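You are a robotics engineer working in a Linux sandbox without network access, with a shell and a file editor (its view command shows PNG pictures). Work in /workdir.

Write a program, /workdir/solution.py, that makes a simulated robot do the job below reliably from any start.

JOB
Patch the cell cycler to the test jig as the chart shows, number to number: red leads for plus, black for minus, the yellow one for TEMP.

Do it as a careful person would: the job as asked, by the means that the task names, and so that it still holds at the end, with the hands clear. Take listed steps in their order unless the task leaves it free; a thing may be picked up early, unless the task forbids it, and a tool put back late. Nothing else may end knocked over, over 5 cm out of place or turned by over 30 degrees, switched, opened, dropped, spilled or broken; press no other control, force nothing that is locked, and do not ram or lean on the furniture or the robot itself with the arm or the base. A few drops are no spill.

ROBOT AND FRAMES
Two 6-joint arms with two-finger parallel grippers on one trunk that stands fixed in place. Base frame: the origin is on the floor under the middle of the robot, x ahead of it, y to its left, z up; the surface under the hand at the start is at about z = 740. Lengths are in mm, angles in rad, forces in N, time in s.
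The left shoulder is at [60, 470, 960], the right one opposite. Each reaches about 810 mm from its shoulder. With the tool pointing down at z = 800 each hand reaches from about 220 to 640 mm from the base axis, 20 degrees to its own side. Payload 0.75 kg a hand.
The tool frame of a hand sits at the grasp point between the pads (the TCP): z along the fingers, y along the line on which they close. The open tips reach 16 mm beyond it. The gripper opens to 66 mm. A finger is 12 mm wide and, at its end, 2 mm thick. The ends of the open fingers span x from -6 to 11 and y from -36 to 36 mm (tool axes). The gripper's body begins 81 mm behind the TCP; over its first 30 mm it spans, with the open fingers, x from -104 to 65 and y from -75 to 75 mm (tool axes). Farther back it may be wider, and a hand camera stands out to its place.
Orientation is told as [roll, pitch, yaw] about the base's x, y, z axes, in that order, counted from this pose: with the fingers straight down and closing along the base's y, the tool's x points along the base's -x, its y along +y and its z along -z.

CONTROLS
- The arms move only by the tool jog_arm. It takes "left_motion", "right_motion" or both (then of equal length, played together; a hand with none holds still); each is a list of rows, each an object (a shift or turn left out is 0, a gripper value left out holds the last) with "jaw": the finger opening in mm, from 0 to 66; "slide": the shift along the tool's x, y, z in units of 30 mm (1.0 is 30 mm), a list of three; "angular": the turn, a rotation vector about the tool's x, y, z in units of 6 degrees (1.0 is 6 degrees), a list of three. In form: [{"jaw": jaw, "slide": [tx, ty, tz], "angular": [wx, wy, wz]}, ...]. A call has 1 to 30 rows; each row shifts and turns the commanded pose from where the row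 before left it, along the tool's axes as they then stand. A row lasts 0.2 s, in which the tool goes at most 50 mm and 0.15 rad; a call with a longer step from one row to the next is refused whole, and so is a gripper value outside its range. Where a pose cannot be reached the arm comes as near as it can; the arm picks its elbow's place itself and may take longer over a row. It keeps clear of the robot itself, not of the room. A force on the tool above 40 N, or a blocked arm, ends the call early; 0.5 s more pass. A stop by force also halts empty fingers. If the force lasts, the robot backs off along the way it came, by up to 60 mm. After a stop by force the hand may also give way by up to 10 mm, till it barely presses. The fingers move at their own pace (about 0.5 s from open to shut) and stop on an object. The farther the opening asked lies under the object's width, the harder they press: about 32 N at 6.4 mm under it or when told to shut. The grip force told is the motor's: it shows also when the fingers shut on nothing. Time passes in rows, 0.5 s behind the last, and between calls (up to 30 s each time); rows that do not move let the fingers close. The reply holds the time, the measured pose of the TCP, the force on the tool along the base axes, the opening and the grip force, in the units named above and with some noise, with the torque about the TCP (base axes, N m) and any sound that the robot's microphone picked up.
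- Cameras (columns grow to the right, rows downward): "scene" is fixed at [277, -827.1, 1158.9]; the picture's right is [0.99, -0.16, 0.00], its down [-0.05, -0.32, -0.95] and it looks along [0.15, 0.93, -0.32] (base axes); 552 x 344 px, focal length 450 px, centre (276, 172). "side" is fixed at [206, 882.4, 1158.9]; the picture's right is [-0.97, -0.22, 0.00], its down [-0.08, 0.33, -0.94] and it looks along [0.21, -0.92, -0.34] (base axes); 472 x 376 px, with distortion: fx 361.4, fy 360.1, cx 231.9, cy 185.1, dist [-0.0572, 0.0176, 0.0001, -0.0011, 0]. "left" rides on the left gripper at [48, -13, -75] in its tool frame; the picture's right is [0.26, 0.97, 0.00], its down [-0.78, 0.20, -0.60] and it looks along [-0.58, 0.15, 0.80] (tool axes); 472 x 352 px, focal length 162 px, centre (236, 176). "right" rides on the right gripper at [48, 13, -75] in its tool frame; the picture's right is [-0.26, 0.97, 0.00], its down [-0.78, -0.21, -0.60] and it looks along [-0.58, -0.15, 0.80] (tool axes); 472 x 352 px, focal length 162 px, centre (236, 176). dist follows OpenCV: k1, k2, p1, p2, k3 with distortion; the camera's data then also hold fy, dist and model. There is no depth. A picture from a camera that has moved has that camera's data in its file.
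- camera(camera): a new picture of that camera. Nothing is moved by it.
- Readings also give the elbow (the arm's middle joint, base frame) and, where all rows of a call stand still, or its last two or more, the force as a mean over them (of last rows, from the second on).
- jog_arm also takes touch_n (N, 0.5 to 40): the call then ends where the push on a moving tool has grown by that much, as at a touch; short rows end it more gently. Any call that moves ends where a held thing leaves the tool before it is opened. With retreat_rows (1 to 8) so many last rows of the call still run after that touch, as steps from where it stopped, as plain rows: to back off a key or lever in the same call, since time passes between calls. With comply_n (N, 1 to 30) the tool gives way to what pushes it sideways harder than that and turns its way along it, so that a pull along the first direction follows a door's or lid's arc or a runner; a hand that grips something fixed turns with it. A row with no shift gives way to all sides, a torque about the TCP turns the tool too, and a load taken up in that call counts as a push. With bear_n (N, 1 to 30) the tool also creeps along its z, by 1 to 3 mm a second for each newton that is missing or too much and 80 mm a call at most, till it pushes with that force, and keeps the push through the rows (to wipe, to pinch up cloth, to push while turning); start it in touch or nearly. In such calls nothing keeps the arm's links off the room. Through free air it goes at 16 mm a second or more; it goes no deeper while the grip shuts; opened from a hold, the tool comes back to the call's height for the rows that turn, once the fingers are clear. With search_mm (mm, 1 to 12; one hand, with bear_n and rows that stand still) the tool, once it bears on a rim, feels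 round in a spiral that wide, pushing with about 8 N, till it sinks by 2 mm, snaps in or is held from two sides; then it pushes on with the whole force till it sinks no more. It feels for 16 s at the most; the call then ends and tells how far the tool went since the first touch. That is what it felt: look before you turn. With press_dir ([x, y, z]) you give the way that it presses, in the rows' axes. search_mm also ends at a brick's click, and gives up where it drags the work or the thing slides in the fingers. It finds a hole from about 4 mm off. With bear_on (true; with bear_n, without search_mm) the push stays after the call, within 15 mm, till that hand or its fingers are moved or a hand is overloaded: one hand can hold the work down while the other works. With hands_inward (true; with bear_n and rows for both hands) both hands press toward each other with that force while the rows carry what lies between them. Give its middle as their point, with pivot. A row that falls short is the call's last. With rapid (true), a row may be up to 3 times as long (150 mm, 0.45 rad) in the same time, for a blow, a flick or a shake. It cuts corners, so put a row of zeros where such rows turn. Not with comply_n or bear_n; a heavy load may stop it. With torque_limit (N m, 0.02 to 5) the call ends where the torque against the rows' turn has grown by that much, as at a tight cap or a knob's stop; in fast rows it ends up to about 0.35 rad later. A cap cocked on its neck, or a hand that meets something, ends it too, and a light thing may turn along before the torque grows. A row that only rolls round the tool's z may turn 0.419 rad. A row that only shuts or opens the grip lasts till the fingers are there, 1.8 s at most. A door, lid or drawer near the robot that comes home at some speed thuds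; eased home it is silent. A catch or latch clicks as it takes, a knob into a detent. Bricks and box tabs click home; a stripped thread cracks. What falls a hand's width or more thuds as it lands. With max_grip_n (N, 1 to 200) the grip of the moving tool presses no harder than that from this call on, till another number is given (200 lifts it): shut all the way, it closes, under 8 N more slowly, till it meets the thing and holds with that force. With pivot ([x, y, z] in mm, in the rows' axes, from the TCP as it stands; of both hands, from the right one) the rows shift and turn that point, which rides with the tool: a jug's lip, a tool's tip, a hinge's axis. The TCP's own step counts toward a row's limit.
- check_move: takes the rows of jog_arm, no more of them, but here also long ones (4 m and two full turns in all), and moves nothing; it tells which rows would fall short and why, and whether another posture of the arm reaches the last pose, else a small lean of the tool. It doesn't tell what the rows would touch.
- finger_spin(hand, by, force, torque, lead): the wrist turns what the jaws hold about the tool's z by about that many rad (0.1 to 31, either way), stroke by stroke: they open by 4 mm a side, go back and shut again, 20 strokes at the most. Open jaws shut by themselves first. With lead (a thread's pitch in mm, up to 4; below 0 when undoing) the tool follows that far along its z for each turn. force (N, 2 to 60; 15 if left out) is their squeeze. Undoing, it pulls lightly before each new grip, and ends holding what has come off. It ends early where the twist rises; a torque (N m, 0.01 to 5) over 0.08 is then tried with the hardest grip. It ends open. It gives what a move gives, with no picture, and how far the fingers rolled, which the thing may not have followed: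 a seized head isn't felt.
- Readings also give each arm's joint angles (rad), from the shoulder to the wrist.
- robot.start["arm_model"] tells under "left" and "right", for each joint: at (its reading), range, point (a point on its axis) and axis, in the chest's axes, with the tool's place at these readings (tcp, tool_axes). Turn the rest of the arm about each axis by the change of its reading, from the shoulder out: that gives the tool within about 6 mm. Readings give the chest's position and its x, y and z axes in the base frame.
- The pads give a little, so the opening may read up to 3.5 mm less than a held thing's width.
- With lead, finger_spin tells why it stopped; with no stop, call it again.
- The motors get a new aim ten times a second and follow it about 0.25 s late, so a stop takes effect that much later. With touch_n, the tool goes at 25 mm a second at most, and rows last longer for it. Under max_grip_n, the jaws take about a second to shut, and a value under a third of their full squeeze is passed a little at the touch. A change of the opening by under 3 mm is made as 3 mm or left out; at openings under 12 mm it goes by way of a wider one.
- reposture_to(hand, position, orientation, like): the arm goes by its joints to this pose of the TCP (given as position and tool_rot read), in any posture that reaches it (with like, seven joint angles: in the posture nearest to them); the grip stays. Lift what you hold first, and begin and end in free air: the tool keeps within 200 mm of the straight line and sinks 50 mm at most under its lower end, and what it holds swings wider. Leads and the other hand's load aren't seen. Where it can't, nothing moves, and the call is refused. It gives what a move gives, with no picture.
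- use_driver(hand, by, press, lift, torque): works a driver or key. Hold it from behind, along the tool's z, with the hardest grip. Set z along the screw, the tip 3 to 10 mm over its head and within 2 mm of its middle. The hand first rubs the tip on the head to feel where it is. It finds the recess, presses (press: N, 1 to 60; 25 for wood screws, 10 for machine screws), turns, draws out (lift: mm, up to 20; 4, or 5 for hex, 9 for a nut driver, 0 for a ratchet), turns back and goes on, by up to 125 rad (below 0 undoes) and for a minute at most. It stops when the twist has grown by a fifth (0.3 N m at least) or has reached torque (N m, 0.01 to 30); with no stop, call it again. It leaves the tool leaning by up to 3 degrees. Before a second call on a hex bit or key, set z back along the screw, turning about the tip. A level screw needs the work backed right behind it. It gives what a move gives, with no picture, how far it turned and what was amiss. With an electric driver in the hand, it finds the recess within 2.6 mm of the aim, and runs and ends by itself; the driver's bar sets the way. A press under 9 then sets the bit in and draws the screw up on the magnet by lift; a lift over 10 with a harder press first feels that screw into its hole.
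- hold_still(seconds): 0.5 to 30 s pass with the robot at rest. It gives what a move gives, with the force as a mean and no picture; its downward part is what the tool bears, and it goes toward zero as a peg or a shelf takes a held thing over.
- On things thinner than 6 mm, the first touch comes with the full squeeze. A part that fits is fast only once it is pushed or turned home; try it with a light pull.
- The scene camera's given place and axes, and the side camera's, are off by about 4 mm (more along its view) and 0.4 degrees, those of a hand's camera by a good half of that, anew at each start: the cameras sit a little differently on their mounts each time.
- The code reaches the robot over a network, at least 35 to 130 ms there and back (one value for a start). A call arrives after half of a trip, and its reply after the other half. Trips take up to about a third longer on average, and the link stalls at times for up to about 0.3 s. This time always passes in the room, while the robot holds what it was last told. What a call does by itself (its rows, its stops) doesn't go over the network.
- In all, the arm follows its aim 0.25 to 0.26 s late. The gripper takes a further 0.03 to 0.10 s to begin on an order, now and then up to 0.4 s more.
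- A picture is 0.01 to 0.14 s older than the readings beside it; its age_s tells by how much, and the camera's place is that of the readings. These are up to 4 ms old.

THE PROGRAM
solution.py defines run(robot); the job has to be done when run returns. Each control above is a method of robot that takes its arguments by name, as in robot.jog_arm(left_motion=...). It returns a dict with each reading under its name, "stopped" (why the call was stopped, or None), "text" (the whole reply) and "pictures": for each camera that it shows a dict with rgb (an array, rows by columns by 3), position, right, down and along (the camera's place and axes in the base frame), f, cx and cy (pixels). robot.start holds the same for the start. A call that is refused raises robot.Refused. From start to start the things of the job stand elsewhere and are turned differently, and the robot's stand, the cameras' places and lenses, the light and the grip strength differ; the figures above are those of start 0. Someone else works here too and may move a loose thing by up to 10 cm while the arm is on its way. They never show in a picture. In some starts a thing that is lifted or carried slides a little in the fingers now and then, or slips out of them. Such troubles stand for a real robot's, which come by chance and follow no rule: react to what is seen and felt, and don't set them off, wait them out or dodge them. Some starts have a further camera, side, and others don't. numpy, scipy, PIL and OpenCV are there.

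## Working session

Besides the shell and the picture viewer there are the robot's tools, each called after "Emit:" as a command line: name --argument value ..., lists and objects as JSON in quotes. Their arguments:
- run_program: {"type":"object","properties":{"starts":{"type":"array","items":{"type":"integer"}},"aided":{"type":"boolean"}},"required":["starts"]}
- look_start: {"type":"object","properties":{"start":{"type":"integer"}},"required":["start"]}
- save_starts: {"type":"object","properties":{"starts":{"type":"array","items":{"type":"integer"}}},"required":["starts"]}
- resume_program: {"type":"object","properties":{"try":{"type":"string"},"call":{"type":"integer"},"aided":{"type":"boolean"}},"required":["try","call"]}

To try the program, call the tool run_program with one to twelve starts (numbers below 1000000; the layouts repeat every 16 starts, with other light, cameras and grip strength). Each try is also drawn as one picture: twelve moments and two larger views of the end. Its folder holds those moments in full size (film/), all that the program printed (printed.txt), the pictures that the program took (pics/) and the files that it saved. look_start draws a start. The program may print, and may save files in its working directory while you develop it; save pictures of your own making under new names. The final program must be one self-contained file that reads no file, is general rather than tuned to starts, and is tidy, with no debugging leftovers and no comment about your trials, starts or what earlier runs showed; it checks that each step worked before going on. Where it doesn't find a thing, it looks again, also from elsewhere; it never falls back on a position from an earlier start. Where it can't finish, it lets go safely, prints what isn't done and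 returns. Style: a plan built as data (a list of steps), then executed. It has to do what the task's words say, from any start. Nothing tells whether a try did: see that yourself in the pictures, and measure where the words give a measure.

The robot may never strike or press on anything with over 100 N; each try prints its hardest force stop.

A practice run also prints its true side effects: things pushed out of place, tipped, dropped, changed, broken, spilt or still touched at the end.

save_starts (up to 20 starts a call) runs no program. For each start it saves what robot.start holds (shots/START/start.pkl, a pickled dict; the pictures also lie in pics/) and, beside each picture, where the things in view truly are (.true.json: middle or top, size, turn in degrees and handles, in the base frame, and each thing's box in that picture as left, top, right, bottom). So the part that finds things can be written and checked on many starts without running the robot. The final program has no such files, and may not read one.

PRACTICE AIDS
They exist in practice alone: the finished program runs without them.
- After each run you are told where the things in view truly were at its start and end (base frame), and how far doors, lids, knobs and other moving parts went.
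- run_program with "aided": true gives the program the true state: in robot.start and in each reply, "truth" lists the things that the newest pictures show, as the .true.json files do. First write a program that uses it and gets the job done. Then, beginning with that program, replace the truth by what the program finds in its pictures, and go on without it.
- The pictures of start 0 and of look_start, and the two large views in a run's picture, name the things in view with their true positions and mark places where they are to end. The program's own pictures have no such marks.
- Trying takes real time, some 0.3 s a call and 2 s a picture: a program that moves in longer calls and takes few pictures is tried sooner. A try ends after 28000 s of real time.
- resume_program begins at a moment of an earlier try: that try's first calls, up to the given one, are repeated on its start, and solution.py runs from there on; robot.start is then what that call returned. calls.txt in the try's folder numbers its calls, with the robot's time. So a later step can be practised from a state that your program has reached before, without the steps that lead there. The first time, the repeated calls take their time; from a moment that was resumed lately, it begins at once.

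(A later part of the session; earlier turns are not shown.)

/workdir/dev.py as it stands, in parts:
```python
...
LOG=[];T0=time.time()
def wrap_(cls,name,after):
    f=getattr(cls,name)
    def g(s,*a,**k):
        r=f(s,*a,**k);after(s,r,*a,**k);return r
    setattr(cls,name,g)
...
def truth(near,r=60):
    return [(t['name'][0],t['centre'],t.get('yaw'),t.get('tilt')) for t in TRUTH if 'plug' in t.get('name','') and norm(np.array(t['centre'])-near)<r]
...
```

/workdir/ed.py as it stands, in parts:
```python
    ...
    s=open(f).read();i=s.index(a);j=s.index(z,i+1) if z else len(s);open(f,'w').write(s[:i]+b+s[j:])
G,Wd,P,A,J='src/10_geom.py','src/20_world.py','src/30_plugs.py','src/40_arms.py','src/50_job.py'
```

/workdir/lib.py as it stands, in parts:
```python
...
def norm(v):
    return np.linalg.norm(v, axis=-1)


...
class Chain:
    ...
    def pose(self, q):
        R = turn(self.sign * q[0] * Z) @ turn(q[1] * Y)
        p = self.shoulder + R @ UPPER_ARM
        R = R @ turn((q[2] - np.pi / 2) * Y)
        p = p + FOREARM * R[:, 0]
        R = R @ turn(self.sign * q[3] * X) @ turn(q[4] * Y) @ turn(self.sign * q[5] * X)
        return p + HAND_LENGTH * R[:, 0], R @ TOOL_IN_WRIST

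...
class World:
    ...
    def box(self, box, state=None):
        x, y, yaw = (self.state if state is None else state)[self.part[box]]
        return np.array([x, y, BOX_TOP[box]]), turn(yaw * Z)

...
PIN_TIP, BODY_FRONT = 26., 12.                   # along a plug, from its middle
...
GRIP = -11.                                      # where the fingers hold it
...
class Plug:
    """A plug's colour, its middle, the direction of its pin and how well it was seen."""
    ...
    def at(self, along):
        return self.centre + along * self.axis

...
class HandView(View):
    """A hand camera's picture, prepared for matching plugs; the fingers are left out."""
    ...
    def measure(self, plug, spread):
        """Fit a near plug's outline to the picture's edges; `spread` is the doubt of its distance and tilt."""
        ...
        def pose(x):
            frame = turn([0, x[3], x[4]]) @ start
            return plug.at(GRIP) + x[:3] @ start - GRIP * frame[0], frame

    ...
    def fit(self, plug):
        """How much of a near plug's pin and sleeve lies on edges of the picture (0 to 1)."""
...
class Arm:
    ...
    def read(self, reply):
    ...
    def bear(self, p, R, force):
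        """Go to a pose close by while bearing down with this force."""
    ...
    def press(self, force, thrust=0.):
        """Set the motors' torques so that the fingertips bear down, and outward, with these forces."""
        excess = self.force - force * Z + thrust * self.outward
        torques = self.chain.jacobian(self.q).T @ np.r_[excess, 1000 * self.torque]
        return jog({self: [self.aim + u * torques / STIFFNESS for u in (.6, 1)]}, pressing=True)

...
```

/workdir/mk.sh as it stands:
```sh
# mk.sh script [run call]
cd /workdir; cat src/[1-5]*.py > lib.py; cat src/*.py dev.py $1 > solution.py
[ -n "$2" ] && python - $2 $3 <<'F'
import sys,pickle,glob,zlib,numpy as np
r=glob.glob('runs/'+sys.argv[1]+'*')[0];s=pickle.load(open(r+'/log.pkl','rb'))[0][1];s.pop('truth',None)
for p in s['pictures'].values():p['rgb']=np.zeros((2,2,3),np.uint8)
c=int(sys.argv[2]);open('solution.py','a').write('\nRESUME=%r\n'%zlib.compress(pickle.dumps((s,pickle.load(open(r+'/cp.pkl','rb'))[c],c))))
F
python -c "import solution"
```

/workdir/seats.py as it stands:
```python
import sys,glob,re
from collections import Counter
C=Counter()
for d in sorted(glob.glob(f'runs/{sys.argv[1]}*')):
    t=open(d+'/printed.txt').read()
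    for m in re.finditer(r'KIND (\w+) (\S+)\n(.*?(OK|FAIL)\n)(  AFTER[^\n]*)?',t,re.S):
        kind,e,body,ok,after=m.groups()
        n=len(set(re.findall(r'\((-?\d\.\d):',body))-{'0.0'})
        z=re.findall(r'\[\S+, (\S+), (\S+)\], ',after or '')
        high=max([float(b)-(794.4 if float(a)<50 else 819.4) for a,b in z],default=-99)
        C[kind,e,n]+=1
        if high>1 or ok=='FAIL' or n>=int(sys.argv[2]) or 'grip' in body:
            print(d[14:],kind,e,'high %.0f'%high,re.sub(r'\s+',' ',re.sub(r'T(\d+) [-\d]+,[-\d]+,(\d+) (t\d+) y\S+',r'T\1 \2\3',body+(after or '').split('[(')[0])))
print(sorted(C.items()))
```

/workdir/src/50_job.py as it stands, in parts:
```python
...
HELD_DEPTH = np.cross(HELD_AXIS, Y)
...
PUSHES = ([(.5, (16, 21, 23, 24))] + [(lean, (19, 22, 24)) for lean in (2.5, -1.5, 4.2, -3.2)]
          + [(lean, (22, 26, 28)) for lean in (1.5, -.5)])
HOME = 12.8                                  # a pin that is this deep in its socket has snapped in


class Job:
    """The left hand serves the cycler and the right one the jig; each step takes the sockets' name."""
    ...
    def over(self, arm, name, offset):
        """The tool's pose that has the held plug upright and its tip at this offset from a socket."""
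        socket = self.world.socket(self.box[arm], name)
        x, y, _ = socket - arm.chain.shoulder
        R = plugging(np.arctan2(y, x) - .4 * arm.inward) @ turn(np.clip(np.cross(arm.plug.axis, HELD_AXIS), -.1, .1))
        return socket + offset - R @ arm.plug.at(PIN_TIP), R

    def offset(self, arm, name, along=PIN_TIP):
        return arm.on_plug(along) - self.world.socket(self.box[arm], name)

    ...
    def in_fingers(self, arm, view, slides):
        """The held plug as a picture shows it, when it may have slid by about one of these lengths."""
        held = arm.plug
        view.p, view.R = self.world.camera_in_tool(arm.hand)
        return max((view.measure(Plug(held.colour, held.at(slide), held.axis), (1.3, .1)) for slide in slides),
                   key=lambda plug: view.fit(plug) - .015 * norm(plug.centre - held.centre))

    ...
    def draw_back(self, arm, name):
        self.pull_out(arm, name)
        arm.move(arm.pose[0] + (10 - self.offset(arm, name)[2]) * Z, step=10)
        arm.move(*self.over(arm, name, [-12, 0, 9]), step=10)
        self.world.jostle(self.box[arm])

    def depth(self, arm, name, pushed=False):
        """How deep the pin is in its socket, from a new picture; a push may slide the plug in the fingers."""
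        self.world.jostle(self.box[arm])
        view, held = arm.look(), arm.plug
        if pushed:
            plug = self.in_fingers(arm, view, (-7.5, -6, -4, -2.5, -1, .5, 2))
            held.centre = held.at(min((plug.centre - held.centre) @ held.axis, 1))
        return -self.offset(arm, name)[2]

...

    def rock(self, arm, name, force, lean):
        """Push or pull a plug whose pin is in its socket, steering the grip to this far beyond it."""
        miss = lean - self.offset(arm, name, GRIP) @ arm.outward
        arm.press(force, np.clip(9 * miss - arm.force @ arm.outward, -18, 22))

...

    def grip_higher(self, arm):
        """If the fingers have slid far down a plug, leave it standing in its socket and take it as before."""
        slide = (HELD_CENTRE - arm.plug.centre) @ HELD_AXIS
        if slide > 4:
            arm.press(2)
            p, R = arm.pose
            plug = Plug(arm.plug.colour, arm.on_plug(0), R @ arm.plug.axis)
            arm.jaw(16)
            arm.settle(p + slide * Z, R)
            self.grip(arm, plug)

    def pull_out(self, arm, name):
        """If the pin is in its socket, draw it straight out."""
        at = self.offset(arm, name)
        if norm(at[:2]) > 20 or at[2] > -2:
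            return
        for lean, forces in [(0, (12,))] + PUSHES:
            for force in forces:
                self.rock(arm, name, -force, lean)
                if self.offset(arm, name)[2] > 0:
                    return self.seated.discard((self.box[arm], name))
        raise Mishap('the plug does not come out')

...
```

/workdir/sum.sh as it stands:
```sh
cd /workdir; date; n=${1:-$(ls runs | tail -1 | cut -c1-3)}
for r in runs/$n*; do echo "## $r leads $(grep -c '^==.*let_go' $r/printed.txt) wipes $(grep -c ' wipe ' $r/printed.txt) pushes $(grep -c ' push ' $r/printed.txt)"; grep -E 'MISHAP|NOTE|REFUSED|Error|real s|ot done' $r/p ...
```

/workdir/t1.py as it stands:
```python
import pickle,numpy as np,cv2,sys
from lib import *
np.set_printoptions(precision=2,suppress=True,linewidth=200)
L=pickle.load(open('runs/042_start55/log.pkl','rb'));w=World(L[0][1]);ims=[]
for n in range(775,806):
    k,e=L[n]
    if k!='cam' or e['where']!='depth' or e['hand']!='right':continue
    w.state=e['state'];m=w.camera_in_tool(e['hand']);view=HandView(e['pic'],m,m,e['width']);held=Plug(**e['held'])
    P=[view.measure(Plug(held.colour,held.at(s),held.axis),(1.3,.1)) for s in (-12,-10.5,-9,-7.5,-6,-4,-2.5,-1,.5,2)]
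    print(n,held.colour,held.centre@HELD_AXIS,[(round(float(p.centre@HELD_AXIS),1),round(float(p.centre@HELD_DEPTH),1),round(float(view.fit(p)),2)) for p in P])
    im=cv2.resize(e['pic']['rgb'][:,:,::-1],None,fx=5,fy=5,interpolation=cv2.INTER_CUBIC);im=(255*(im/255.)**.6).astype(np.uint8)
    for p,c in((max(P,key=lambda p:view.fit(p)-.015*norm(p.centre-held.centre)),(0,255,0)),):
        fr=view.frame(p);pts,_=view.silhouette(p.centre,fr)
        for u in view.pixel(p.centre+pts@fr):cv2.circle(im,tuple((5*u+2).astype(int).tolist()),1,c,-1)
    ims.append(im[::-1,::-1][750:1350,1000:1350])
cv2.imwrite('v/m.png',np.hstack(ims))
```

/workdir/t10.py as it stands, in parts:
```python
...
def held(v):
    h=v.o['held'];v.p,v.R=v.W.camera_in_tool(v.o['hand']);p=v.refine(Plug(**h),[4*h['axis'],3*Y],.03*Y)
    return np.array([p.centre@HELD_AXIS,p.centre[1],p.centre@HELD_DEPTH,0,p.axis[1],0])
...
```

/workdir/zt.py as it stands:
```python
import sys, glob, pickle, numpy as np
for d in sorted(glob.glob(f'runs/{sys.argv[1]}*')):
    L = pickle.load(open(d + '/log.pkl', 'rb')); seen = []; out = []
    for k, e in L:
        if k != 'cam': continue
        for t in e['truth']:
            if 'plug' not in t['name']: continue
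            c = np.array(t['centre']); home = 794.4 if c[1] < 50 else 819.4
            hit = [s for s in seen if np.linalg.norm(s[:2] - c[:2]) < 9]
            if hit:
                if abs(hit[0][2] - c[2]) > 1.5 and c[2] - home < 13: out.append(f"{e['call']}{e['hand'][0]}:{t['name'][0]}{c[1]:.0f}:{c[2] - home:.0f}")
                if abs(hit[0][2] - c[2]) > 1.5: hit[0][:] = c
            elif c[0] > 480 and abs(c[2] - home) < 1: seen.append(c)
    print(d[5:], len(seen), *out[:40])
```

View /workdir/v/m.png

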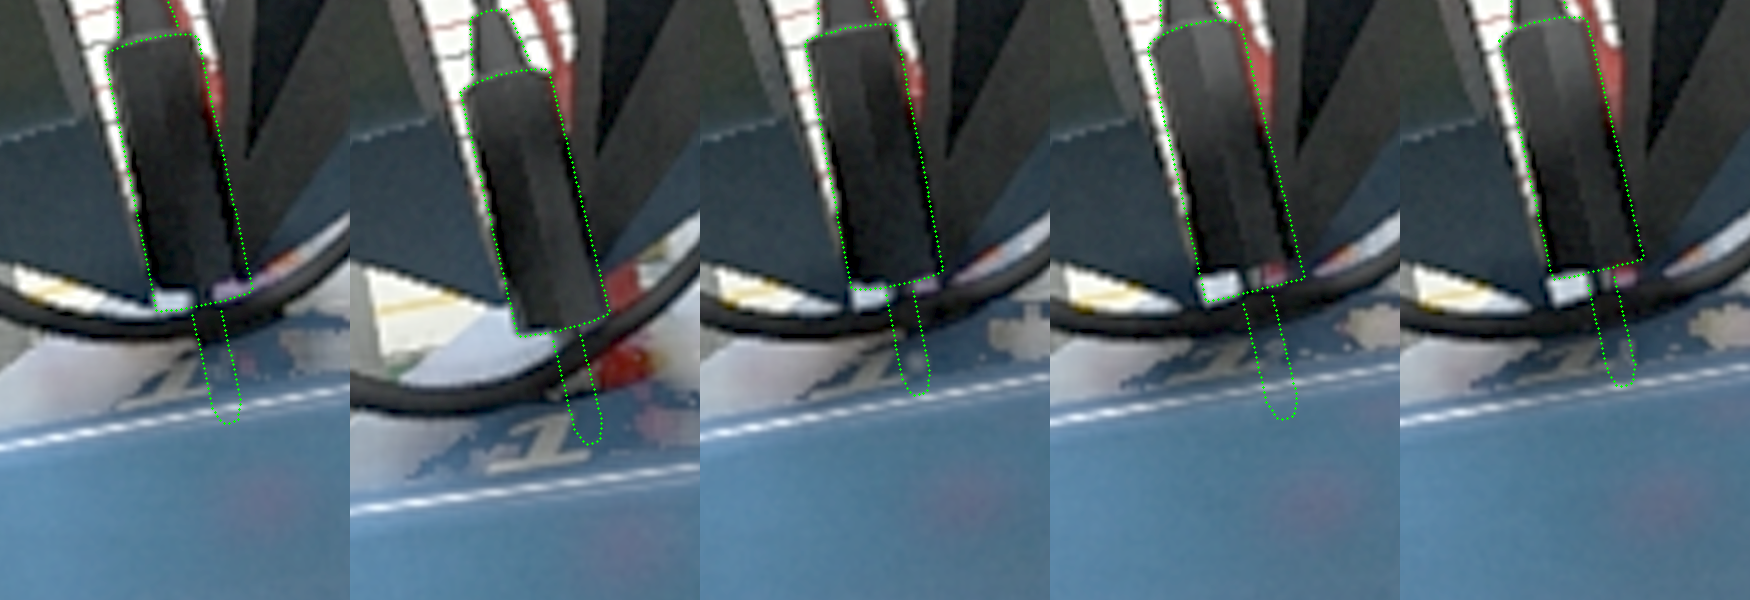

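```bash
cd /workdir && cat > slide_t2.py <<'F'
import pickle, numpy as np
from lib import *
from multiprocessing import Pool
np.set_printoptions(precision=1, suppress=True, linewidth=200)
D = pickle.load(open('slide.pkl', 'rb'))
def one(e):
    view = HandView(e['pic'], e['mount'], e['mount'], e['width']); held = Plug(**e['held'])
    z = e['raw'] - 14.3
    P = [view.measure(Plug(held.colour, held.at(s), held.axis), (1.3, .1)) for s in np.unique(np.minimum(np.arange(5.5, 15, 1.5) + z, 1))]
    out = []
    for c in (.015, .005, 0):
        plug = max(P, key=lambda p: view.fit(p) - c * norm(p.centre - held.centre))
        out.append(e['raw'] - min((plug.centre - held.centre) @ held.axis, 1))
    return e['high'], *out, held.colour == 'black'
r = np.array(Pool(8).map(one, D))
for k in (1, 2, 3):
    for nm, m in (('home', r[:, 0] < .5), ('high', r[:, 0] > 1.5)):
        for b in (0, 1):
            mm = m & (r[:, 4] == b); print(k, nm, 'black' if b else 'colour', mm.sum(), np.percentile((r[:, k] - r[:, 0])[mm], [0, 2, 10, 50, 90, 98, 100]))
F
OMP_NUM_THREADS=1 python slide_t2.py; grep -c ' settle ' runs/04[12]*/printed.txt
```

```text
1 home colour 66 [-0.1 -0.   0.1  0.4  0.8  0.9  1. ]
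1 home black 50 [-0.4 -0.1 -0.1  0.1  0.7  0.8  0.8]
1 high colour 109 [0.2 0.3 0.5 0.9 1.2 1.5 1.7]
1 high black 119 [-0.3  0.3  0.4  0.8  1.3  1.4  2.1]
2 home colour 66 [-0.1 -0.   0.1  0.4  0.8  1.   4.6]
2 home black 50 [-0.4 -0.1 -0.1  0.1  0.8  3.8  8.4]
2 high colour 109 [0.2 0.3 0.5 0.9 1.2 1.6 1.7]
2 high black 119 [-0.3  0.3  0.4  0.8  1.3  2.1  2.7]
3 home colour 66 [-0.1 -0.   0.1  0.4  0.8  1.   4.6]
3 home black 50 [-0.4 -0.1 -0.1  0.1  0.7  6.7  8.4]
3 high colour 109 [0.2 0.3 0.5 0.9 1.2 1.6 1.7]
3 high black 119 [-0.3  0.3  0.4  0.8  1.3  2.4  2.7]
runs/041_start4000/printed.txt:9
runs/041_start53/printed.txt:14
runs/041_start55/printed.txt:17
runs/041_start70002/printed.txt:11
runs/042_start52/printed.txt:10
runs/042_start53/printed.txt:18
runs/042_start54/printed.txt:15
runs/042_start55/printed.txt:17
```

```bash
cd /workdir && mkdir -p old/src_042 && cp src/*.py old/src_042/ && python - <<'F'
p='src/50_job.py';s=open(p).read()
def rep(a,b):
    global s
    assert s.count(a)==1,a
    s=s.replace(a,b)
rep('''            plug = self.in_fingers(arm, view, (-7.5, -6, -4, -2.5, -1, .5, 2))
''','''            slides = np.arange(HOME, 5, -1.5) + self.offset(arm, name)[2]
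            plug = self.in_fingers(arm, view, np.unique(np.minimum(slides, 1)))
''')
rep('''HOME = 12.8                                  # a pin that is this deep in its socket has snapped in
''','''HOME = 14.3                                  # how deep a pin goes into its socket
''')
a=s.index('    def rock(');b=s.index('    def grip_higher(')
s=s[:a]+'''    def lean(self, arm, name):
        """How far beyond its socket a plug is held."""
        return self.offset(arm, name, GRIP) @ arm.outward

    def steer(self, arm, name, force, lean):
        """Push or pull a plug whose pin is in its socket, and tilt it toward this lean."""
        arm.press(force, np.clip(9 * (lean - self.lean(arm, name)) - arm.force @ arm.outward, -18, 22))

    def push(self, arm, name, lean, forces):
        """Set the plug's lean under a light load; then push harder and harder, till it snaps."""
        p, R = self.over(arm, name, self.offset(arm, name)[2] * Z + lean * arm.outward)
        arm.bear(p + (PIN_TIP - GRIP) * (R @ arm.plug.axis) * [1, 1, 0], R, 9)
        for _ in range(3):
            if not arm.snapped and abs(lean - self.lean(arm, name)) > .9:
                self.steer(arm, name, 11, lean)
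        for force in forces:
            if not arm.snapped:
                arm.press(force, np.clip(1 + 7 * (lean - self.lean(arm, name)), -9, 12))

    def seat(self, arm, name):
        """Push the plug home, leaning it another way each time in case it binds.
        It is home when it is heard to snap, or is seen at full depth after two pushes."""
        deep = 0
        for lean, forces in PUSHES:
            if arm.snapped or deep == 2 or self.offset(arm, name)[2] > -2:
                break
            self.grip_higher(arm)
            self.push(arm, name, self.lean(arm, name) if deep else lean, forces)
            if not arm.snapped:
                deep = deep + 1 if abs(self.depth(arm, name, pushed=True) - HOME) < 1.5 else 0
        arm.press(2)
        if arm.snapped or deep == 2:
            self.seated.add((self.box[arm], name))
            return True
        self.draw_back(arm, name)
        return False

'''+s[b:]
rep("self.rock(arm, name, -force, lean)","self.steer(arm, name, -force, lean)")
open(p,'w').write(s)
F
cat > r3.py <<'F'
MAXFAIL=12
RNG=np.random.default_rng()
DEAF=[False]
def _pr(arm,r,*a):
    if traceback.extract_stack()[-3].name in('push','steer'):
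        j,n=CUR['j'],CUR['n'];print('%s%.1f,%.1f/%.0f,%.0f'%('s'*(traceback.extract_stack()[-3].name=='steer'),j.lean(arm,n),j.offset(arm,n)[2],-arm.force@arm.outward,arm.force[2]),end=' ')
        if DEAF[0]:arm.snapped=False
wrap_(Arm,'press',_pr)
_pu=Job.push
def push_(s,arm,n,l,f):print('(%.1f:'%l,end='');_pu(s,arm,n,l,f);print(')',end=' ')
Job.push=push_
_s2=Job.seat;DONE=set()
def seat2(s,arm,n):
    kind='plain' if (arm.hand,n) in DONE else RNG.choice(['plain','off','deaf'],p=[.35,.5,.15]);DONE.add((arm.hand,n))
    e=RNG.choice([-1,1])*{'plain':0,'off':2.5,'deaf':0}[kind];print('  KIND',kind,e)
    if kind=='off':arm.plug.centre=arm.plug.centre+e*HELD_DEPTH
    DEAF[0]=kind=='deaf'
    try:r=_s2(s,arm,n)
    finally:DEAF[0]=False
    if r:print('  AFTER',len(LOG),end=' ');s.depth(arm,n,pushed=True);print(truth(arm.pose[0],25))
    else:print('  BOX',s.world.state[:6])
    return r
Job.seat=seat2
F
sh mk.sh r3.py
```

```text
(no output)
```

Emit:
run_program --starts '[52,53,54,55]' --aided true

```text
start 52: the program ran to its end; ended at 1345 s after 932 calls; force stops 0; side effects: none; picture: runs/043_start52/film.png
truly, at the start (base frame, mm): red lead middle [324.0, 311.0, 742.0]; red plug middle [437.0, 331.0, 746.0], turned 92.0 degrees; red plug middle [438.0, 298.0, 746.0], turned 92.0 degrees; black lead middle [312.0, 248.0, 742.0]; black plug middle [425.0, 264.0, 746.0], turned 90.0 degrees; black plug middle [425.0, 232.0, 746.0], turned 90.0 degrees; red lead middle [277.0, 181.0, 742.0]; red plug middle [390.0, 202.0, 746.0], turned 92.0 degrees; red plug middle [391.0, 169.0, 746.0], turned 92.0 degrees; black lead middle [277.0, 121.0, 742.0]; black plug middle [390.0, 139.0, 746.0], turned 91.0 degrees; black plug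 middle [390.0, 106.0, 746.0], turned 91.0 degrees; yellow lead middle [313.0, 58.0, 742.0]; yellow plug middle [426.0, 75.0, 746.0], turned 90.0 degrees; yellow plug middle [426.0, 43.0, 746.0], turned 90.0 degrees; red lead middle [312.0, -16.0, 742.0]
truly, at the end (base frame, mm): red lead middle [586.0, 46.0, 852.0]; red plug middle [542.0, -87.0, 794.0], turned -43.0 degrees; red plug middle [552.0, 185.0, 819.0], turned -105.0 degrees; black lead middle [542.0, 46.0, 853.0]; black plug middle [500.0, -89.0, 794.0], turned -44.0 degrees; black plug middle [510.0, 185.0, 819.0], turned -92.0 degrees; red lead middle [586.0, 93.0, 847.0]; red plug middle [541.0, -41.0, 794.0], turned -42.0 degrees; red plug middle [552.0, 231.0, 819.0], turned -87.0 degrees; black lead middle [525.0, 2.0, 838.0]; black plug middle [501.0, -135.0, 794.0], turned -47.0 degrees; black plug middle [510.0, 139.0, 819.0], turned -167.0 degrees; yellow lead middle [563.0, -47.0, 858.0]; yellow plug middle [523.0, -180.0, 794.0], turned -44.0 degrees; yellow plug middle [530.0, 93.0, 819.0], turned -102.0 degrees; red lead middle [585.0, 142.0, 836.0]

start 53: the program ran to its end; ended at 1041 s after 705 calls; force stops 0; side effects: none; picture: runs/043_start53/film.png
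truly, at the start (base frame, mm): red lead middle [303.0, 323.0, 742.0]; red plug middle [417.0, 330.0, 746.0], turned 85.0 degrees; red plug middle [414.0, 297.0, 746.0], turned 85.0 degrees; black lead middle [312.0, 248.0, 742.0]; black plug middle [425.0, 265.0, 746.0], turned 90.0 degrees; black plug middle [425.0, 232.0, 746.0], turned 90.0 degrees; red lead middle [315.0, 179.0, 742.0]; red plug middle [428.0, 197.0, 746.0], turned 91.0 degrees; red plug middle [428.0, 164.0, 746.0], turned 91.0 degrees; black lead middle [314.0, 111.0, 742.0]; black plug middle [426.0, 132.0, 746.0], turned 92.0 degrees; black plug middle [428.0, 99.0, 746.0], turned 92.0 degrees; yellow lead middle [312.0, 50.0, 742.0]; yellow plug middle [425.0, 67.0, 746.0], turned 90.0 degrees; yellow plug middle [425.0, 34.0, 746.0], turned 90.0 degrees; red lead middle [311.0, -9.0, 742.0]
truly, at the end (base frame, mm): red lead middle [612.0, 59.0, 854.0]; red plug middle [589.0, -74.0, 794.0], turned -51.0 degrees; red plug middle [552.0, 185.0, 819.0], turned -90.0 degrees; black lead middle [568.0, 58.0, 855.0]; black plug middle [547.0, -73.0, 794.0], turned -43.0 degrees; black plug middle [510.0, 185.0, 819.0], turned -106.0 degrees; red lead middle [614.0, 107.0, 848.0]; red plug middle [590.0, -28.0, 794.0], turned -46.0 degrees; red plug middle [552.0, 231.0, 819.0], turned -86.0 degrees; black lead middle [568.0, 13.0, 855.0]; black plug middle [546.0, -119.0, 794.0], turned -32.0 degrees; black plug middle [510.0, 139.0, 819.0], turned -112.0 degrees; yellow lead middle [585.0, -33.0, 856.0]; yellow plug middle [565.0, -165.0, 794.0], turned -49.0 degrees; yellow plug middle [530.0, 93.0, 819.0], turned -101.0 degrees; red lead middle [614.0, 153.0, 844.0]

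start 54: the program ran to its end; ended at 1208 s after 846 calls; force stops 0; side effects: none; picture: runs/043_start54/film.png
truly, at the start (base frame, mm): red lead middle [276.0, 321.0, 742.0]; red plug middle [390.0, 334.0, 746.0], turned 88.0 degrees; red plug middle [389.0, 301.0, 746.0], turned 88.0 degrees; black lead middle [292.0, 260.0, 742.0]; black plug middle [407.0, 263.0, 746.0], turned 83.0 degrees; black plug middle [403.0, 230.0, 746.0], turned 83.0 degrees; red lead middle [310.0, 176.0, 742.0]; red plug middle [423.0, 195.0, 746.0], turned 91.0 degrees; red plug middle [424.0, 162.0, 746.0], turned 91.0 degrees; black lead middle [324.0, 120.0, 742.0]; black plug middle [438.0, 132.0, 746.0], turned 87.0 degrees; black plug middle [436.0, 99.0, 746.0], turned 87.0 degrees; yellow lead middle [325.0, 50.0, 742.0]; yellow plug middle [438.0, 66.0, 746.0], turned 90.0 degrees; yellow plug middle [438.0, 33.0, 746.0], turned 90.0 degrees; red lead middle [297.0, -24.0, 742.0]
truly, at the end (base frame, mm): red lead middle [603.0, 53.0, 849.0]; red plug middle [574.0, -83.0, 794.0], turned -53.0 degrees; red plug middle [552.0, 185.0, 819.0], turned -93.0 degrees; black lead middle [562.0, 55.0, 854.0]; black plug middle [532.0, -77.0, 794.0], turned -40.0 degrees; black plug middle [510.0, 185.0, 819.0], turned -96.0 degrees; red lead middle [607.0, 101.0, 842.0]; red plug middle [581.0, -38.0, 794.0], turned -43.0 degrees; red plug middle [552.0, 231.0, 819.0], turned -87.0 degrees; black lead middle [558.0, 8.0, 851.0]; black plug middle [526.0, -122.0, 794.0], turned -50.0 degrees; black plug middle [510.0, 139.0, 819.0], turned -97.0 degrees; yellow lead middle [572.0, -40.0, 854.0]; yellow plug middle [539.0, -171.0, 794.0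], turned -55.0 degrees; yellow plug middle [530.0, 93.0, 819.0], turned -100.0 degrees; red lead middle [609.0, 150.0, 836.0]

start 55: the program ran to its end; ended at 1191 s after 798 calls; force stops 0; side effects: none; picture: runs/043_start55/film.png
truly, at the start (base frame, mm): red lead middle [291.0, 320.0, 742.0]; red plug middle [406.0, 328.0, 746.0], turned 85.0 degrees; red plug middle [403.0, 295.0, 746.0], turned 85.0 degrees; black lead middle [312.0, 248.0, 742.0]; black plug middle [425.0, 264.0, 746.0], turned 90.0 degrees; black plug middle [425.0, 232.0, 746.0], turned 90.0 degrees; red lead middle [307.0, 183.0, 742.0]; red plug middle [420.0, 200.0, 746.0], turned 90.0 degrees; red plug middle [420.0, 167.0, 746.0], turned 90.0 degrees; black lead middle [308.0, 114.0, 743.0]; black plug middle [418.0, 136.0, 746.0], turned 89.0 degrees; black plug middle [424.0, 102.0, 746.0], turned 93.0 degrees; yellow lead middle [261.0, 95.0, 743.0]; yellow plug middle [370.0, 59.0, 746.0], turned 68.0 degrees; yellow plug middle [356.0, 31.0, 746.0], turned 64.0 degrees; red lead middle [350.0, -20.0, 742.0]
truly, at the end (base frame, mm): red lead middle [611.0, 100.0, 852.0]; red plug middle [597.0, -41.0, 794.0], turned -48.0 degrees; red plug middle [552.0, 231.0, 819.0], turned -84.0 degrees; black lead middle [566.0, 51.0, 860.0]; black plug middle [556.0, -87.0, 794.0], turned -52.0 degrees; black plug middle [510.0, 185.0, 819.0], turned -91.0 degrees; red lead middle [612.0, 146.0, 849.0]; red plug middle [597.0, 5.0, 794.0], turned -46.0 degrees; red plug middle [552.0, 277.0, 819.0], turned -83.0 degrees; black lead middle [545.0, 6.0, 823.0]; black plug middle [557.0, -133.0, 794.0], turned 47.0 degrees; black plug middle [510.0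, 139.0, 819.0], turned 79.0 degrees; yellow lead middle [586.0, -40.0, 856.0]; yellow plug middle [578.0, -179.0, 794.0], turned -55.0 degrees; yellow plug middle [530.0, 93.0, 819.0], turned -97.0 degrees; red lead middle [608.0, 53.0, 853.0]
```

```bash
cd /workdir && sh sum.sh 043; python zt.py 043; grep -c ' settle ' runs/043*/printed.txt; python seats.py 043 4 | cut -c1-1300
```

```text
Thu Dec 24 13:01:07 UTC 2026
## runs/043_start52 leads 9 wipes 23 pushes 19
MISHAP 4- 518 519 4-: the pin did not find the hole in the cycler
MISHAP 4- 529 530 4-: a plug has shifted in the fingers
(-3.2:s1.3,-8.7/-18,8 s1.3,-8.7/-20,12 s1.2,-8.8/-22,10 1.0,-8.7/-17,15 1.1,-8.8/-8,20 1.1,-9.3/-11,21 ) => [ 2.8  0.  -8.4] F21 g9.9 (1.5:2.4,-8.8/5,24 2.3,-9.2/2,26 2.3
real s 2157
## runs/043_start53 leads 9 wipes 20 pushes 18
real s 1648
## runs/043_start54 leads 9 wipes 22 pushes 18
MISHAP 4+ 375 376 4+: a plug has shifted in the fingers
real s 1905
## runs/043_start55 leads 9 wipes 20 pushes 18
real s 1919
043_start52 11
043_start53 10
043_start54 11
043_start55 10
runs/043_start52/printed.txt:18
runs/043_start53/printed.txt:10
runs/043_start54/printed.txt:11
runs/043_start55/printed.txt:12
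52 deaf 0 high -0  push r [-1.7 0.2 -6.3] (0.5:0.4,-9.2/9,18 0.6,-9.2/12,23 0.6,-9.3/9,25 0.3,-9.3/2,25 ) => [-0.2 0.3 -9.1] F25 g9.9 (2.5:3.9,-14.2/6,20 2.3,-18.8/-10,22 2.2,-18.9/-10,19 ) => [ 2.5 -0.1 -13.7] F19 g4.4 settle 176 [0.1 1. 1.3] grip right (array([ 9.7, 0. , 3.9, -0. , 0.6]), 0.0) 10.5 (1.7:2.2,-16.5/-1,19 1.6,-18.4/-1,21 1.7,-18.4/1,25 ) => [ 1.5 0.1 -13.7] F25 g4.5 [ 1.1 0.4 -14.2] SILENT OK AFTER 184 => [ 1.4 -0. -13.8] F-0 g4.6 
52 off 2.5 high -0  push r [ 2.8 -0. -4.2] (0.5:0.6,-7.0/-1,15 0.8,-7.3/2,20 0.6,-7.8/-1,22 0.6,-8.8/2,25 ) => [ 0.5 -0.2 -7.2] F25 g7.2 (2.5:4.3,-14.5/5,19 3.7,-16.5/1,24 3.5,-16.4/-7,25 ) => [ 4.1 -0.1 -11.2] F25 g1.9 settle 263 [-0.8 0.1 -1.2] grip right (array([12.2, 0. , 5.3, -0. , -0.2]), 0.0) 10.3 (-1.5:s2.4,-11.1/-14,9 s2.1,-11.2/-12,13 s1.4,-12.3/-15,13 1.5,-12.3/-7,17 1.0,-14.0/-11,18 0.6,-14.5/-14,22 ) => [ 0.6 0. -12.2] F22 g9.1 (4.2:) [ 3.8 1.1 -17. ] snap OK AFTER 275 => [ 3.8 0.4 -13.7] F8 g6.6 
52 off -2.5 high -99  push r [-1.8 -0.2 -6.9] (0.5:0.2,-9.6/17,21 0.3,-9.6/13,24 0.2,-9.7/5,23 0.1,-9.7/4,26 ) => [-0.3 0.1 -9.1] F26 g8.8 (2.5:2.2,-11.6/15,22 2.1,-11.4/10,24 2.1,-11.3/9,24 ) => [ 1.8 0. -9.2] F24 g6.4 settle 354 [0.6 1.3 0.6] grip right (array([10.4, 0. , 6. , 0. , 0.3]), 0.0) 10.3 (-1.5:s0.9,-9.6/-7,15 s0.3,-9.3/-17,10 s0.2,-9.3/-17,11 0.1,-9.2/-13,18 -0.2,-9.8/-10,18 -0.2,-10.3/-4,27 ) => [ 0.3 0.2 -9.8] F27 g9.3 (4.2:) [ 2.5 1. -15.8] snap OK AFTER 366 => [ 2.8 0.2 -13.5] F4 g7.5 []
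52 deaf 0 high -0  push l [ 0.8 0.6 -9.2] (0.5:-0.3,-14.1/-5,13 -0.0,-14.3/4,17 0.3,-14.9/1,20 -0.2,-19.9/-1,21 ) => [ -0.6 0.1 -14.3] F21 g5.8 settle 590 [-0.8 0.1 -2.2] grip left (array([13.2, 0. , 3.1, 0. , -2.2]), 0.0) 10.5 (-0.4:-0.1,-14.7/1,19 -0.1,-15.7/-0,21 -0.9,-18.8/-3,21 ) => [ -0.7 -0. -14.3] F21 g8.5 [ -0.9 -0.4 -14.8] SILENT OK AFTER 598 => [ -0.2 0.1 -14.3] F5 g8.2 
52 deaf 0 high -99  push l [ 0.6 -1.3 -8.1] (0.5:1.0,-8.6/-1,15 0.9,-9.5/-1,20 0.0,-12.4/-3,20 0.0,-13.6/-2,21 ) => [-1.1 -0.7 -9.6] F21 g5.4 settle 743 [ 0.1 -1. 1.3] grip left (array([ 9.6, 0. , 4.6, -0. , -2.4]), 0.0) 10.5 (2.5:2.2,-10.9/2,20 0.1,-16.8/-4,16 0.5,-17.0/4,18 ) => [ -0. -0.2 -14.3] F18 g6.7 settle 756 [0.1 0.8 0.4] grip left (array([10.7, 0. , 4.6, -0. , -2.5]), 0.0) 10.5 (1.7:1.9,-14.8/5,19 1.3,-15.8/0,21 0.9,-17.1/-1,19 ) => [ 0.7 0.1 -14.2] F19 g7.5 [ 0.6 -0.4 -14.6] SILENT OK AFTER 764 => [ 1. 0. -14.2] F7 g7.4 []
52 off 2.5 high -99  push r [ 1.7 0.1 -3.9] settle 823 [0.5 1.1 0.3] grip right (array([10.7, 0. , 10.8, 0. , -0. ]), 0.0) 10.5 (0.5:0.3,-5.3/-4,14 -0.1,-5.6/-0,20 -0.7,-6.8/8,23 -0.5,-7.1/8,24 ) => [-1. 0. -6.7] F24 g10.2 (2.5:1.9,-7.2/8,18 2.2,-7.7/11,24 2.4,-7.9/6,24 ) => [ 2.6 0.1 -5.9] F24 g8.1 (-1.5:s0.7,-6.3/-14,13 s0.2,-6.3/-14,11 s0.1,-6.3/-11,11 -0.3,-6.4/-10,18 -0.6,-6.8/-4,24 -0.6,-6.8/-8,24 ) => [ 0.5 -0.4 -6.7] F24 g7.7 (4.2:4.7,-10.9/-0,18 4.8,-11.4/3,21 4.7,-11.8/-2,24 ) => [ 5.3 -0. -8.7] F24 g4.5 settle 852 [-0.2 0.1 0. ] grip right (array([11. , 0. , 10.6, -0. , -0.1]), 0.0) 10.1 (-3.2:s1.3,-8.7/-18,8 s1.3,-8.7/-20,12 s1.2,-8.8/-22,10 1.0,-8.7/-17,15 1.1,-8.8/-8,20 1.1,-9.3/-11,21 ) => [ 2.8 0. -8.4] F21 g9.9 (1.5:2.4,-8.8/5,24 2.3,-9.2/2,26 2.3,-9.2/-2,29 ) => [ 2.6 -0.2 -8.8] F29 g9.4 (-0.5:s1.7,-9.2/-13,10 s1.6,-9.1/-16,11 s1.4,-9.1/-20,9 1.4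,-8.9/-8,23 1.4,-8.8/-9,25 1.5,-8.8/-5,29 ) => [ 2.6 0. -9. ] F29 g9.3 s1.2,-9.7/-11,-4 s0.9,-9.6/-18,-13 s0.7,-9.8/-17,-14 NOTE 879 jog_arm stopped in row 2 (right hand): the arm was blocked; the commanded pose is now the measured one [] s0.9,-7.4/-1,-0 s10.9,28.2/1,-4 [-12.6 4.1 4.5] SILENT FAIL 
53 off 2.5 high -0  push l [ 3.6 0.3 -7.3] settle 245 [-0.1 0.3 -0.3] grip left (array([11.3, 0. , 12.2, -0. , -3.2]), 0.0) 10.4 (0.5:s1.9,-8.2/-9,12 s1.4,-8.7/-11,14 1.3,-8.7/-13,11 1.3,-8.9/-4,19 1.2,-10.4/-11,20 1.0,-12.7/-6,23 ) [ 2.2 0.7 -13.7] snap OK AFTER 255 => [ 2. -0. -13.9] F2 g11.9 
54 off -2.5 high -0  push l [-1.8 -0.4 -8.4] (0.5:0.1,-9.6/17,19 0.1,-9.7/14,24 -0.0,-9.7/7,25 -0.0,-9.8/8,24 ) => [-0.6 -0.2 -9.1] F24 g8.7 (2.5:s1.0,-10.2/29,15 s1.1,-10.2/25,12 s1.1,-10.2/22,13 0.9,-10.2/10,18 0.9,-10.2/18,22 0.9,-10.2/15,24 ) => [ 0.4 -0.3 -9.1] F24 g7.9 (-1.5:s-0.2,-9.1/-3,18 s-0.6,-9.1/-9,10 -0.7,-9.1/-4,18 -0.6,-9.2/-3,22 -0.9,-9.5/-7,20 ) => [ 0.2 -0.1 -9.5] F20 g7.9 (4.2:) [ 0.7 -0.5 -14. ] snap OK AFTER 196 => [ 0.5 -0.4 -14.4] F9 g8.6 
54 off -2.5 high -0  push l [-3. -0.2 -7.8] (0.5:0.2,-9.7/14,19 0.1,-9.7/13,24 0.2,-9.8/13,25 0.0,-9.9/3,24 ) => [-0.4 -0.4 -8.9] F24 g6.9 settle 264 [-1.4 -0.3 -0.1] grip left (array([11.1, 0. , 4.7, -0. , -1.2]), 0.0) 10.1 (2.5:2.5,-9.4/15,22 2.4,-9.9/11,24 2.1,-10.4/6,25 ) => [ 2.9 -0.2 -8.4] F25 g9.5 (-1.5:s0.4,-9.5/-5,13 s-0.4,-10.1/-12,12 s-0.6,-10.1/-13,13 -0.7,-10.1/-10,16 -0.6,-10.2/-8,20 -0.9,-10.6/-7,22 ) => [ 0.1 0. -9.7] F22 g8.4 (4.2:) [ 2.8 -0.5 -14.7] snap OK AFTER 281 => [ 2.6 -0.2 -14.5] F6 g8.4 
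55 off 2.5 high -0  push l [ 3.6 0.3 -7.9] (0.5:s1.4,-9.6/-10,13 s1.0,-9.8/-14,12 0.6,-10.1/-9,13 0.9,-10.4/-2,17 0.8,-10.8/-5,21 0.8,-11.3/-5,22 ) => [ 1.5 0.1 -9.5] F22 g6.9 settle 482 [-0.7 -0.3 -0.9] grip left (array([11.9, 0. , 11.1, -0. , -1. ]), 0.0) 9.9 (2.5:1.9,-12.1/2,13 1.7,-15.2/2,21 ) [ 1.4 -0.1 -15.5] snap OK AFTER 488 => [ 1.3 -0. -14.3] F5 g11.1 
55 off -2.5 high -0  push l [-1.2 -0.1 -8.3] (0.5:0.5,-9.4/14,21 0.5,-9.4/9,22 0.4,-9.4/2,22 0.4,-9.4/7,26 ) => [ 0.1 -0.2 -8.9] F26 g7.7 (2.5:s1.9,-10.2/27,15 1.7,-10.0/14,20 1.5,-10.0/10,23 1.5,-10.0/9,24 ) => [ 1. -0.1 -9. ] F24 g6.7 settle 576 [ 0.4 -0.4 -0.2] grip left (array([11.3, 0. , 6.2, -0. , -0.3]), 0.0) 10.2 (-1.5:s0.3,-10.0/-11,14 s-0.1,-10.1/-19,11 s-0.2,-10.1/-17,11 -0.4,-10.1/-12,15 -0.3,-10.1/-4,23 -0.6,-10.9/-11,20 ) => [ 0.2 0. -9.8] F20 g10.2 (4.2:) [ 2. -0.9 -14.5] snap OK AFTER 588 => [ 1.9 -0.2 -13.8] F4 g9.9 
55 plain 0 high -99  push r [ 0. -0.3 -2.3] (0.5:0.3,-8.2/6,17 0.2,-8.5/3,20 0.1,-9.1/10,24 0.1,-9.4/2,25 ) => [ 0.1 -0.3 -9.8] F25 g9.1 (2.5:2.0,-11.4/9,22 1.9,-11.4/5,19 1.8,-11.2/9,25 ) => [ 1.5 -0.1 -9.8] F25 g8.0 (-1.5:s0.9,-9.7/-10,13 s-0.0,-9.7/-10,13 s-0.1,-9.7/-15,12 -1.0,-11.2/-6,17 -1.0,-11.3/-8,21 -1.1,-11.7/-5,22 ) => [ -0.2 -0.4 -12. ] F22 g7.9 (4.2:s1.7,-12.9/21,10 s1.6,-12.9/21,12 s1.8,-12.8/24,10 1.9,-12.6/18,23 1.7,-12.7/15,24 1.8,-12.6/18,23 ) => [ 1.3 -0.5 -12. ] F23 g7.5 (-3.2:s-0.1,-11.7/-14,10 s-0.2,-11.7/-14,12 s-0.3,-11.6/-15,13 -0.6,-11.9/-8,17 -0.8,-11.9/-9,22 -0.9,-12.2/-9,25 ) => [ -0.3 -0.3 -12. ] F25 g6.9 settle 765 [-0. -0.7 -0. ] grip right (array([11. , 0. , 7.7, 0. , 2.6]), 0.0) 10.2 (1.5:s0.7,-12.4/22,12 0.7,-12.7/14,24 0.7,-12.8/9,25 0.6,-13.0/12,30 ) => [ 0.5 -0.2 -12.2] F30 g9.9 (-0.5:s0.6,-12.2/-12,12 s0.0,-12.3/-13,12 -0.0,-12.2/-1,19 -0.5,-12.9/-6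,27 ) [ -0.5 0.2 -14.1] snap OK AFTER 779 => [ -0.5 -0.6 -12.2] F2 g8.1 []
[(('deaf', '0', 1), 2), (('deaf', '0', 2), 10), (('deaf', '0', 3), 2), (('off', '-2.5', 1), 12), (('off', '-2.5', 2), 1), (('off', '-2.5', 3), 1), (('off', '-2.5', 4), 4), (('off', '2.5', 1), 3), (('off', '2.5', 2), 18), (('off', '2.5', 4), 1), (('off', '2.5', 7), 1), (('plain', '0', 1), 17), (('plain', '0', 7), 1)]
```

```bash
cd /workdir && sed -i 's/042_start55/043_start55/; s/range(775,806)/(727,728,729,730,731,732,733,734,735,736,737,738,739,740,770,771,772,779)/' t1.py && python t1.py | cut -c1-30; cat fin2.py; grep -B12 -A3 'MISHAP' runs/043_start52/printed.txt runs/043_start54/printed.txt -h | grep -vE '^==|follow|settle|hang' | cut -c1-400
```

```text
731 black 8.868910455121851 [(
736 black 9.07538793705692 [(-
772 black 11.019817149421446 [
779 black 9.878720849190147 [(
import sys, glob, cv2, numpy as np
run = sys.argv[1]
dirs = sorted(glob.glob(f'runs/{run}_*'))
for part in range(0, len(dirs), 6):
    rows = []
    for d in dirs[part:part + 6]:
        row = []
        for f in sorted(glob.glob(d + '/pics/*.png'))[-4:]:
            im = cv2.imread(f)[::-1, ::-1][130:290, 70:390]
            row.append(cv2.resize(im, None, fx=1.6, fy=1.6, interpolation=cv2.INTER_CUBIC))
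        row = np.ascontiguousarray(np.hstack(row))
        cv2.putText(row, d.split('start')[1], (4, 248), 0, .7, (0, 255, 255), 2)
        rows.append(row)
    cv2.imwrite(f'v/e{part // 6}.png', np.vstack(rows))
ims = []
for d in dirs:
    im = cv2.imread(sorted(glob.glob(d + '/film/*.png'))[-1])[140:360, 280:620]
    im = cv2.resize(im, None, fx=1.5, fy=1.5, interpolation=cv2.INTER_CUBIC)
    cv2.putText(im, d.split('start')[1], (4, 320), 0, .7, (0, 255, 255), 2)
    ims.append(im)
ims += [ims[0] * 0] * (-len(ims) % 4)
cv2.imwrite('v/e2.png', np.vstack([np.hstack(ims[k:k + 4]) for k in range(0, len(ims), 4)]))
  grip right (array([9.9, 0. , 3.2, 0. , 0.2]), 1.22) 10.5
  check 474 left (array([ 9.4, -0.5,  9.6, -1.9, -2. ]), 0.75) 10.5 trim -9
  wipe l -3,1,-1/9 -0,5,-0/6 -0,4,2/6 2,5,-2/4 2,3,1/6 5,5,-0/3 5,5,-1/6 7,4,-1/5 FAIL trim -1
  check 486 left (array([ 9.3, -1.5,  8.3, -4.5, -5.1]), 0.7) 10.5 trim -1
  wipe l -5,-1,0/2 -1,6,-1/5 -2,2,-1/5 1,7,-1/3 -0,4,1/4 2,3,-2/5 1,0,1/4 3,2,1/6 3,3,-1/6 6,4,-0/5 4,-0,-3/5 FAIL trim 0
  check 501 left (array([ 9.1, -2. ,  7.5, -5.7, -4.6]), 0.48) 10.5 trim 0
  wipe l -7,0,1/6 -4,3,2/4 -6,-1,1/4 -1,7,3/4 -4,-0,1/3 0,5,1/4 -1,1,2/4 2,4,2/5 2,1,1/5 4,2,2/6 4,-0,1/6 7,5,2/3 5,-1,3/3 8,4,0/6 FAIL trim -0

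MISHAP 4- 518 519 4-: the pin did not find the hole in the cycler

MISHAP 4- 529 530 4-: a plug has shifted in the fingers
--
  grip left (array([ 9.5,  0. ,  4.3, -0. , -0.2]), 1.36) 10.4
  check 325 left (array([ 9.3, -0.1,  5. , -0.4, -1.5]), 0.86) 10.4 trim 10
  wipe l -3,-6,16/2 -0,1,-8/3 => [ 2.1 -0.  -0.9] F11  2,-1,-12/10 => [ 1.8 -0.3 -4.7] F6  OK trim 8
  check 334 right (array([11.2, -0.2,  9.4, -0.2,  0. ]), 0.83) 10.1 trim -2
  wipe r -4,2,1/9 -3,2,1/6 -3,4,2/4 -2,4,-2/5 -1,4,-3/5 3,-3,-4/4 2,1,-8/5 3,1,-9/6 => [ 3.5 -1.3 -1.1] F8  1,2,-10/3 2,3,-11/5 => [ 2.3  2.1 -1.6] F10  2,2,-15/7 => [ 2.1  2.1 -1.7] F10  FAIL trim 6
  check 355 right (array([ 11.9,  -0. ,  11.3,  -1.2, -11. ]), 0.79) 10.1 trim 6
  wipe r -8,5,-11/5 -4,-2,-9/4 -5,2,-10/5 -2,-0,-12/3 -2,1,-14/5 -0,1,-17/6 => [ 0.4  0.4 -2.2] F8  -0,0,-20/5 => [-0.1  0.5 -2.3] F10  -0,1,-22/5 => [-0.9 -0.  -2.2] F9  FAIL trim 7
s0.1,-2.1/-7,-5 s4.8,21.6/-3,-4 
MISHAP 4+ 375 376 4+: a plug has shifted in the fingers
s1.4,-7.9/-2,-7 s1.2,-6.5/-4,-9 s8.0,26.7/-3,-4 == 4+ take_lead 383 384
```

View /workdir/v/m.png

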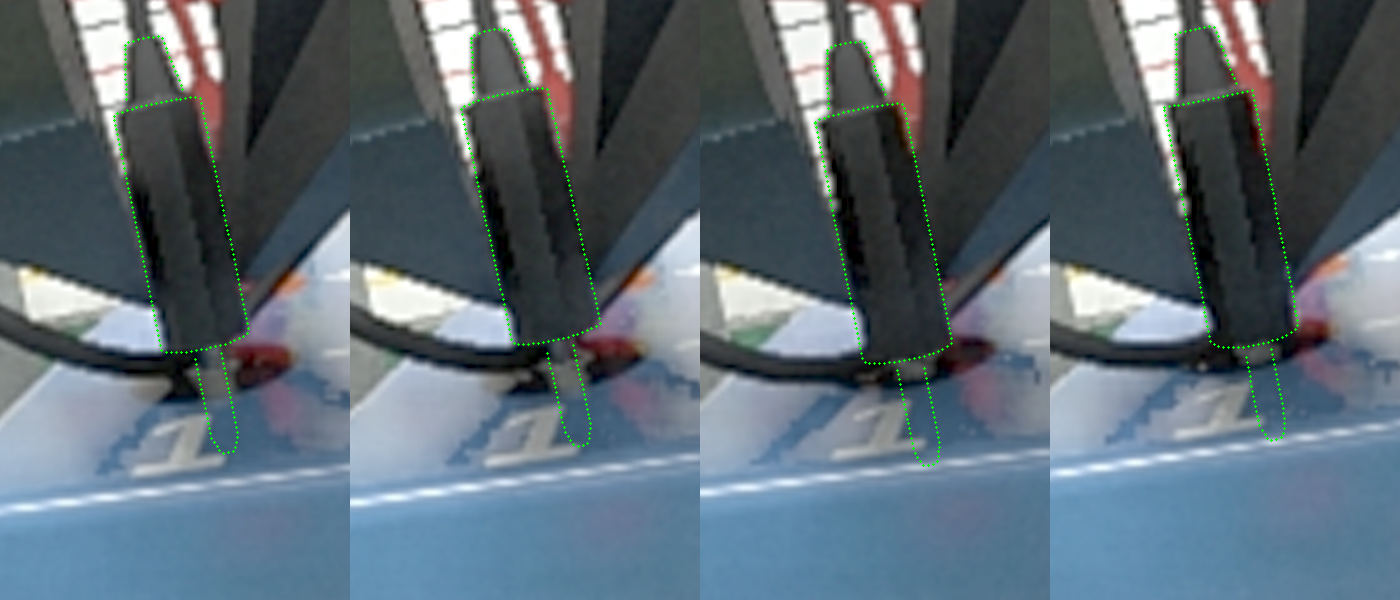

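```bash
cd /workdir && awk '/== 4- take_lead/{p=1} /== 4- plug_in/{p=0} p' runs/043_start55/printed.txt | cut -c1-400; ls -d runs/*start7 runs/*start23 runs/*start55 runs/*start103 runs/*start512007; python - <<'F'
import pickle,cv2,numpy as np,re
t=open('runs/043_start55/printed.txt').read()
a=int(re.search(r'== 4- take_lead \d+ (\d+)',t)[1]);b=int(re.search(r'== 4- plug_in \d+ (\d+)',t)[1])
c=int(re.search(r'== 3- plug_in \d+ (\d+)',t)[1])
L=pickle.load(open('runs/043_start55/log.pkl','rb'));ims=[]
for n in list(range(a,b))+list(range(c-6,c)):
    k,e=L[n]
    if k=='cam':
        im=np.ascontiguousarray(e['pic']['rgb'][::-1,::-1,::-1]);cv2.putText(im,str(n)+e['hand'],(2,14),0,.5,(0,255,255),1);ims.append(im)
ims+=[ims[0]*0]*(-len(ims)%4)
cv2.imwrite('v/m.png',np.vstack([np.hstack(ims[k:k+4]) for k in range(0,len(ims),4)]))
F
```

```text
== 4- take_lead 409 410
  lying 413 [([430, 234, 746], 1, 1.0), ([403, -80, 746], 0, 0.98), ([405, -48, 746], -2, 0.94), ([431, 88, 746], 3, 0.95), ([429, 116, 746], 25, 0.92), ([430, 266, 746], 6, 1.02)]
  lying 415 [([431, 88, 746], 3, 0.99)]
  lying 417 [([431, 88, 746], 3, 1.01)]
  grip left (array([ 9.3,  0. , 10.4,  0. ,  0.2]), 1.01) 9.9
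== 4- take_other_end 424 425
  hang 428 [352.4   5.9 948.4] [2.9 2.6] 1.06 [('b', [346.0, 4.0, 948.0], 58.0, 2)] 0.3
  follow 432 [356.4   6.3 948. ] [ 4.1  0.4 -0.3] [3.5 0.6] 1.22
  follow 434 [354.8   7.2 948. ] [ 2.8  1.8 -0.6] [0.6 3.6] 1.28
  settle 437 [-0.7 -1.  -1.4]
  grip right (array([12.3,  0. ,  2.4, -0. , -4.9]), 1.28) 9.9
== 4- regrip 439 440
== 4- carry 439 440
runs/009_start23
runs/021_start7
runs/023_start7
runs/024_start7
runs/025_start7
runs/026_start7
runs/027_start7
runs/028_start7
runs/029_start7
runs/033_start7
runs/034_start7
runs/035_start7
runs/036_start55
runs/037_start103
runs/038_start512007
runs/039_start103
runs/040_start103
runs/040_start55
runs/041_start55
runs/042_start55
runs/043_start55
```

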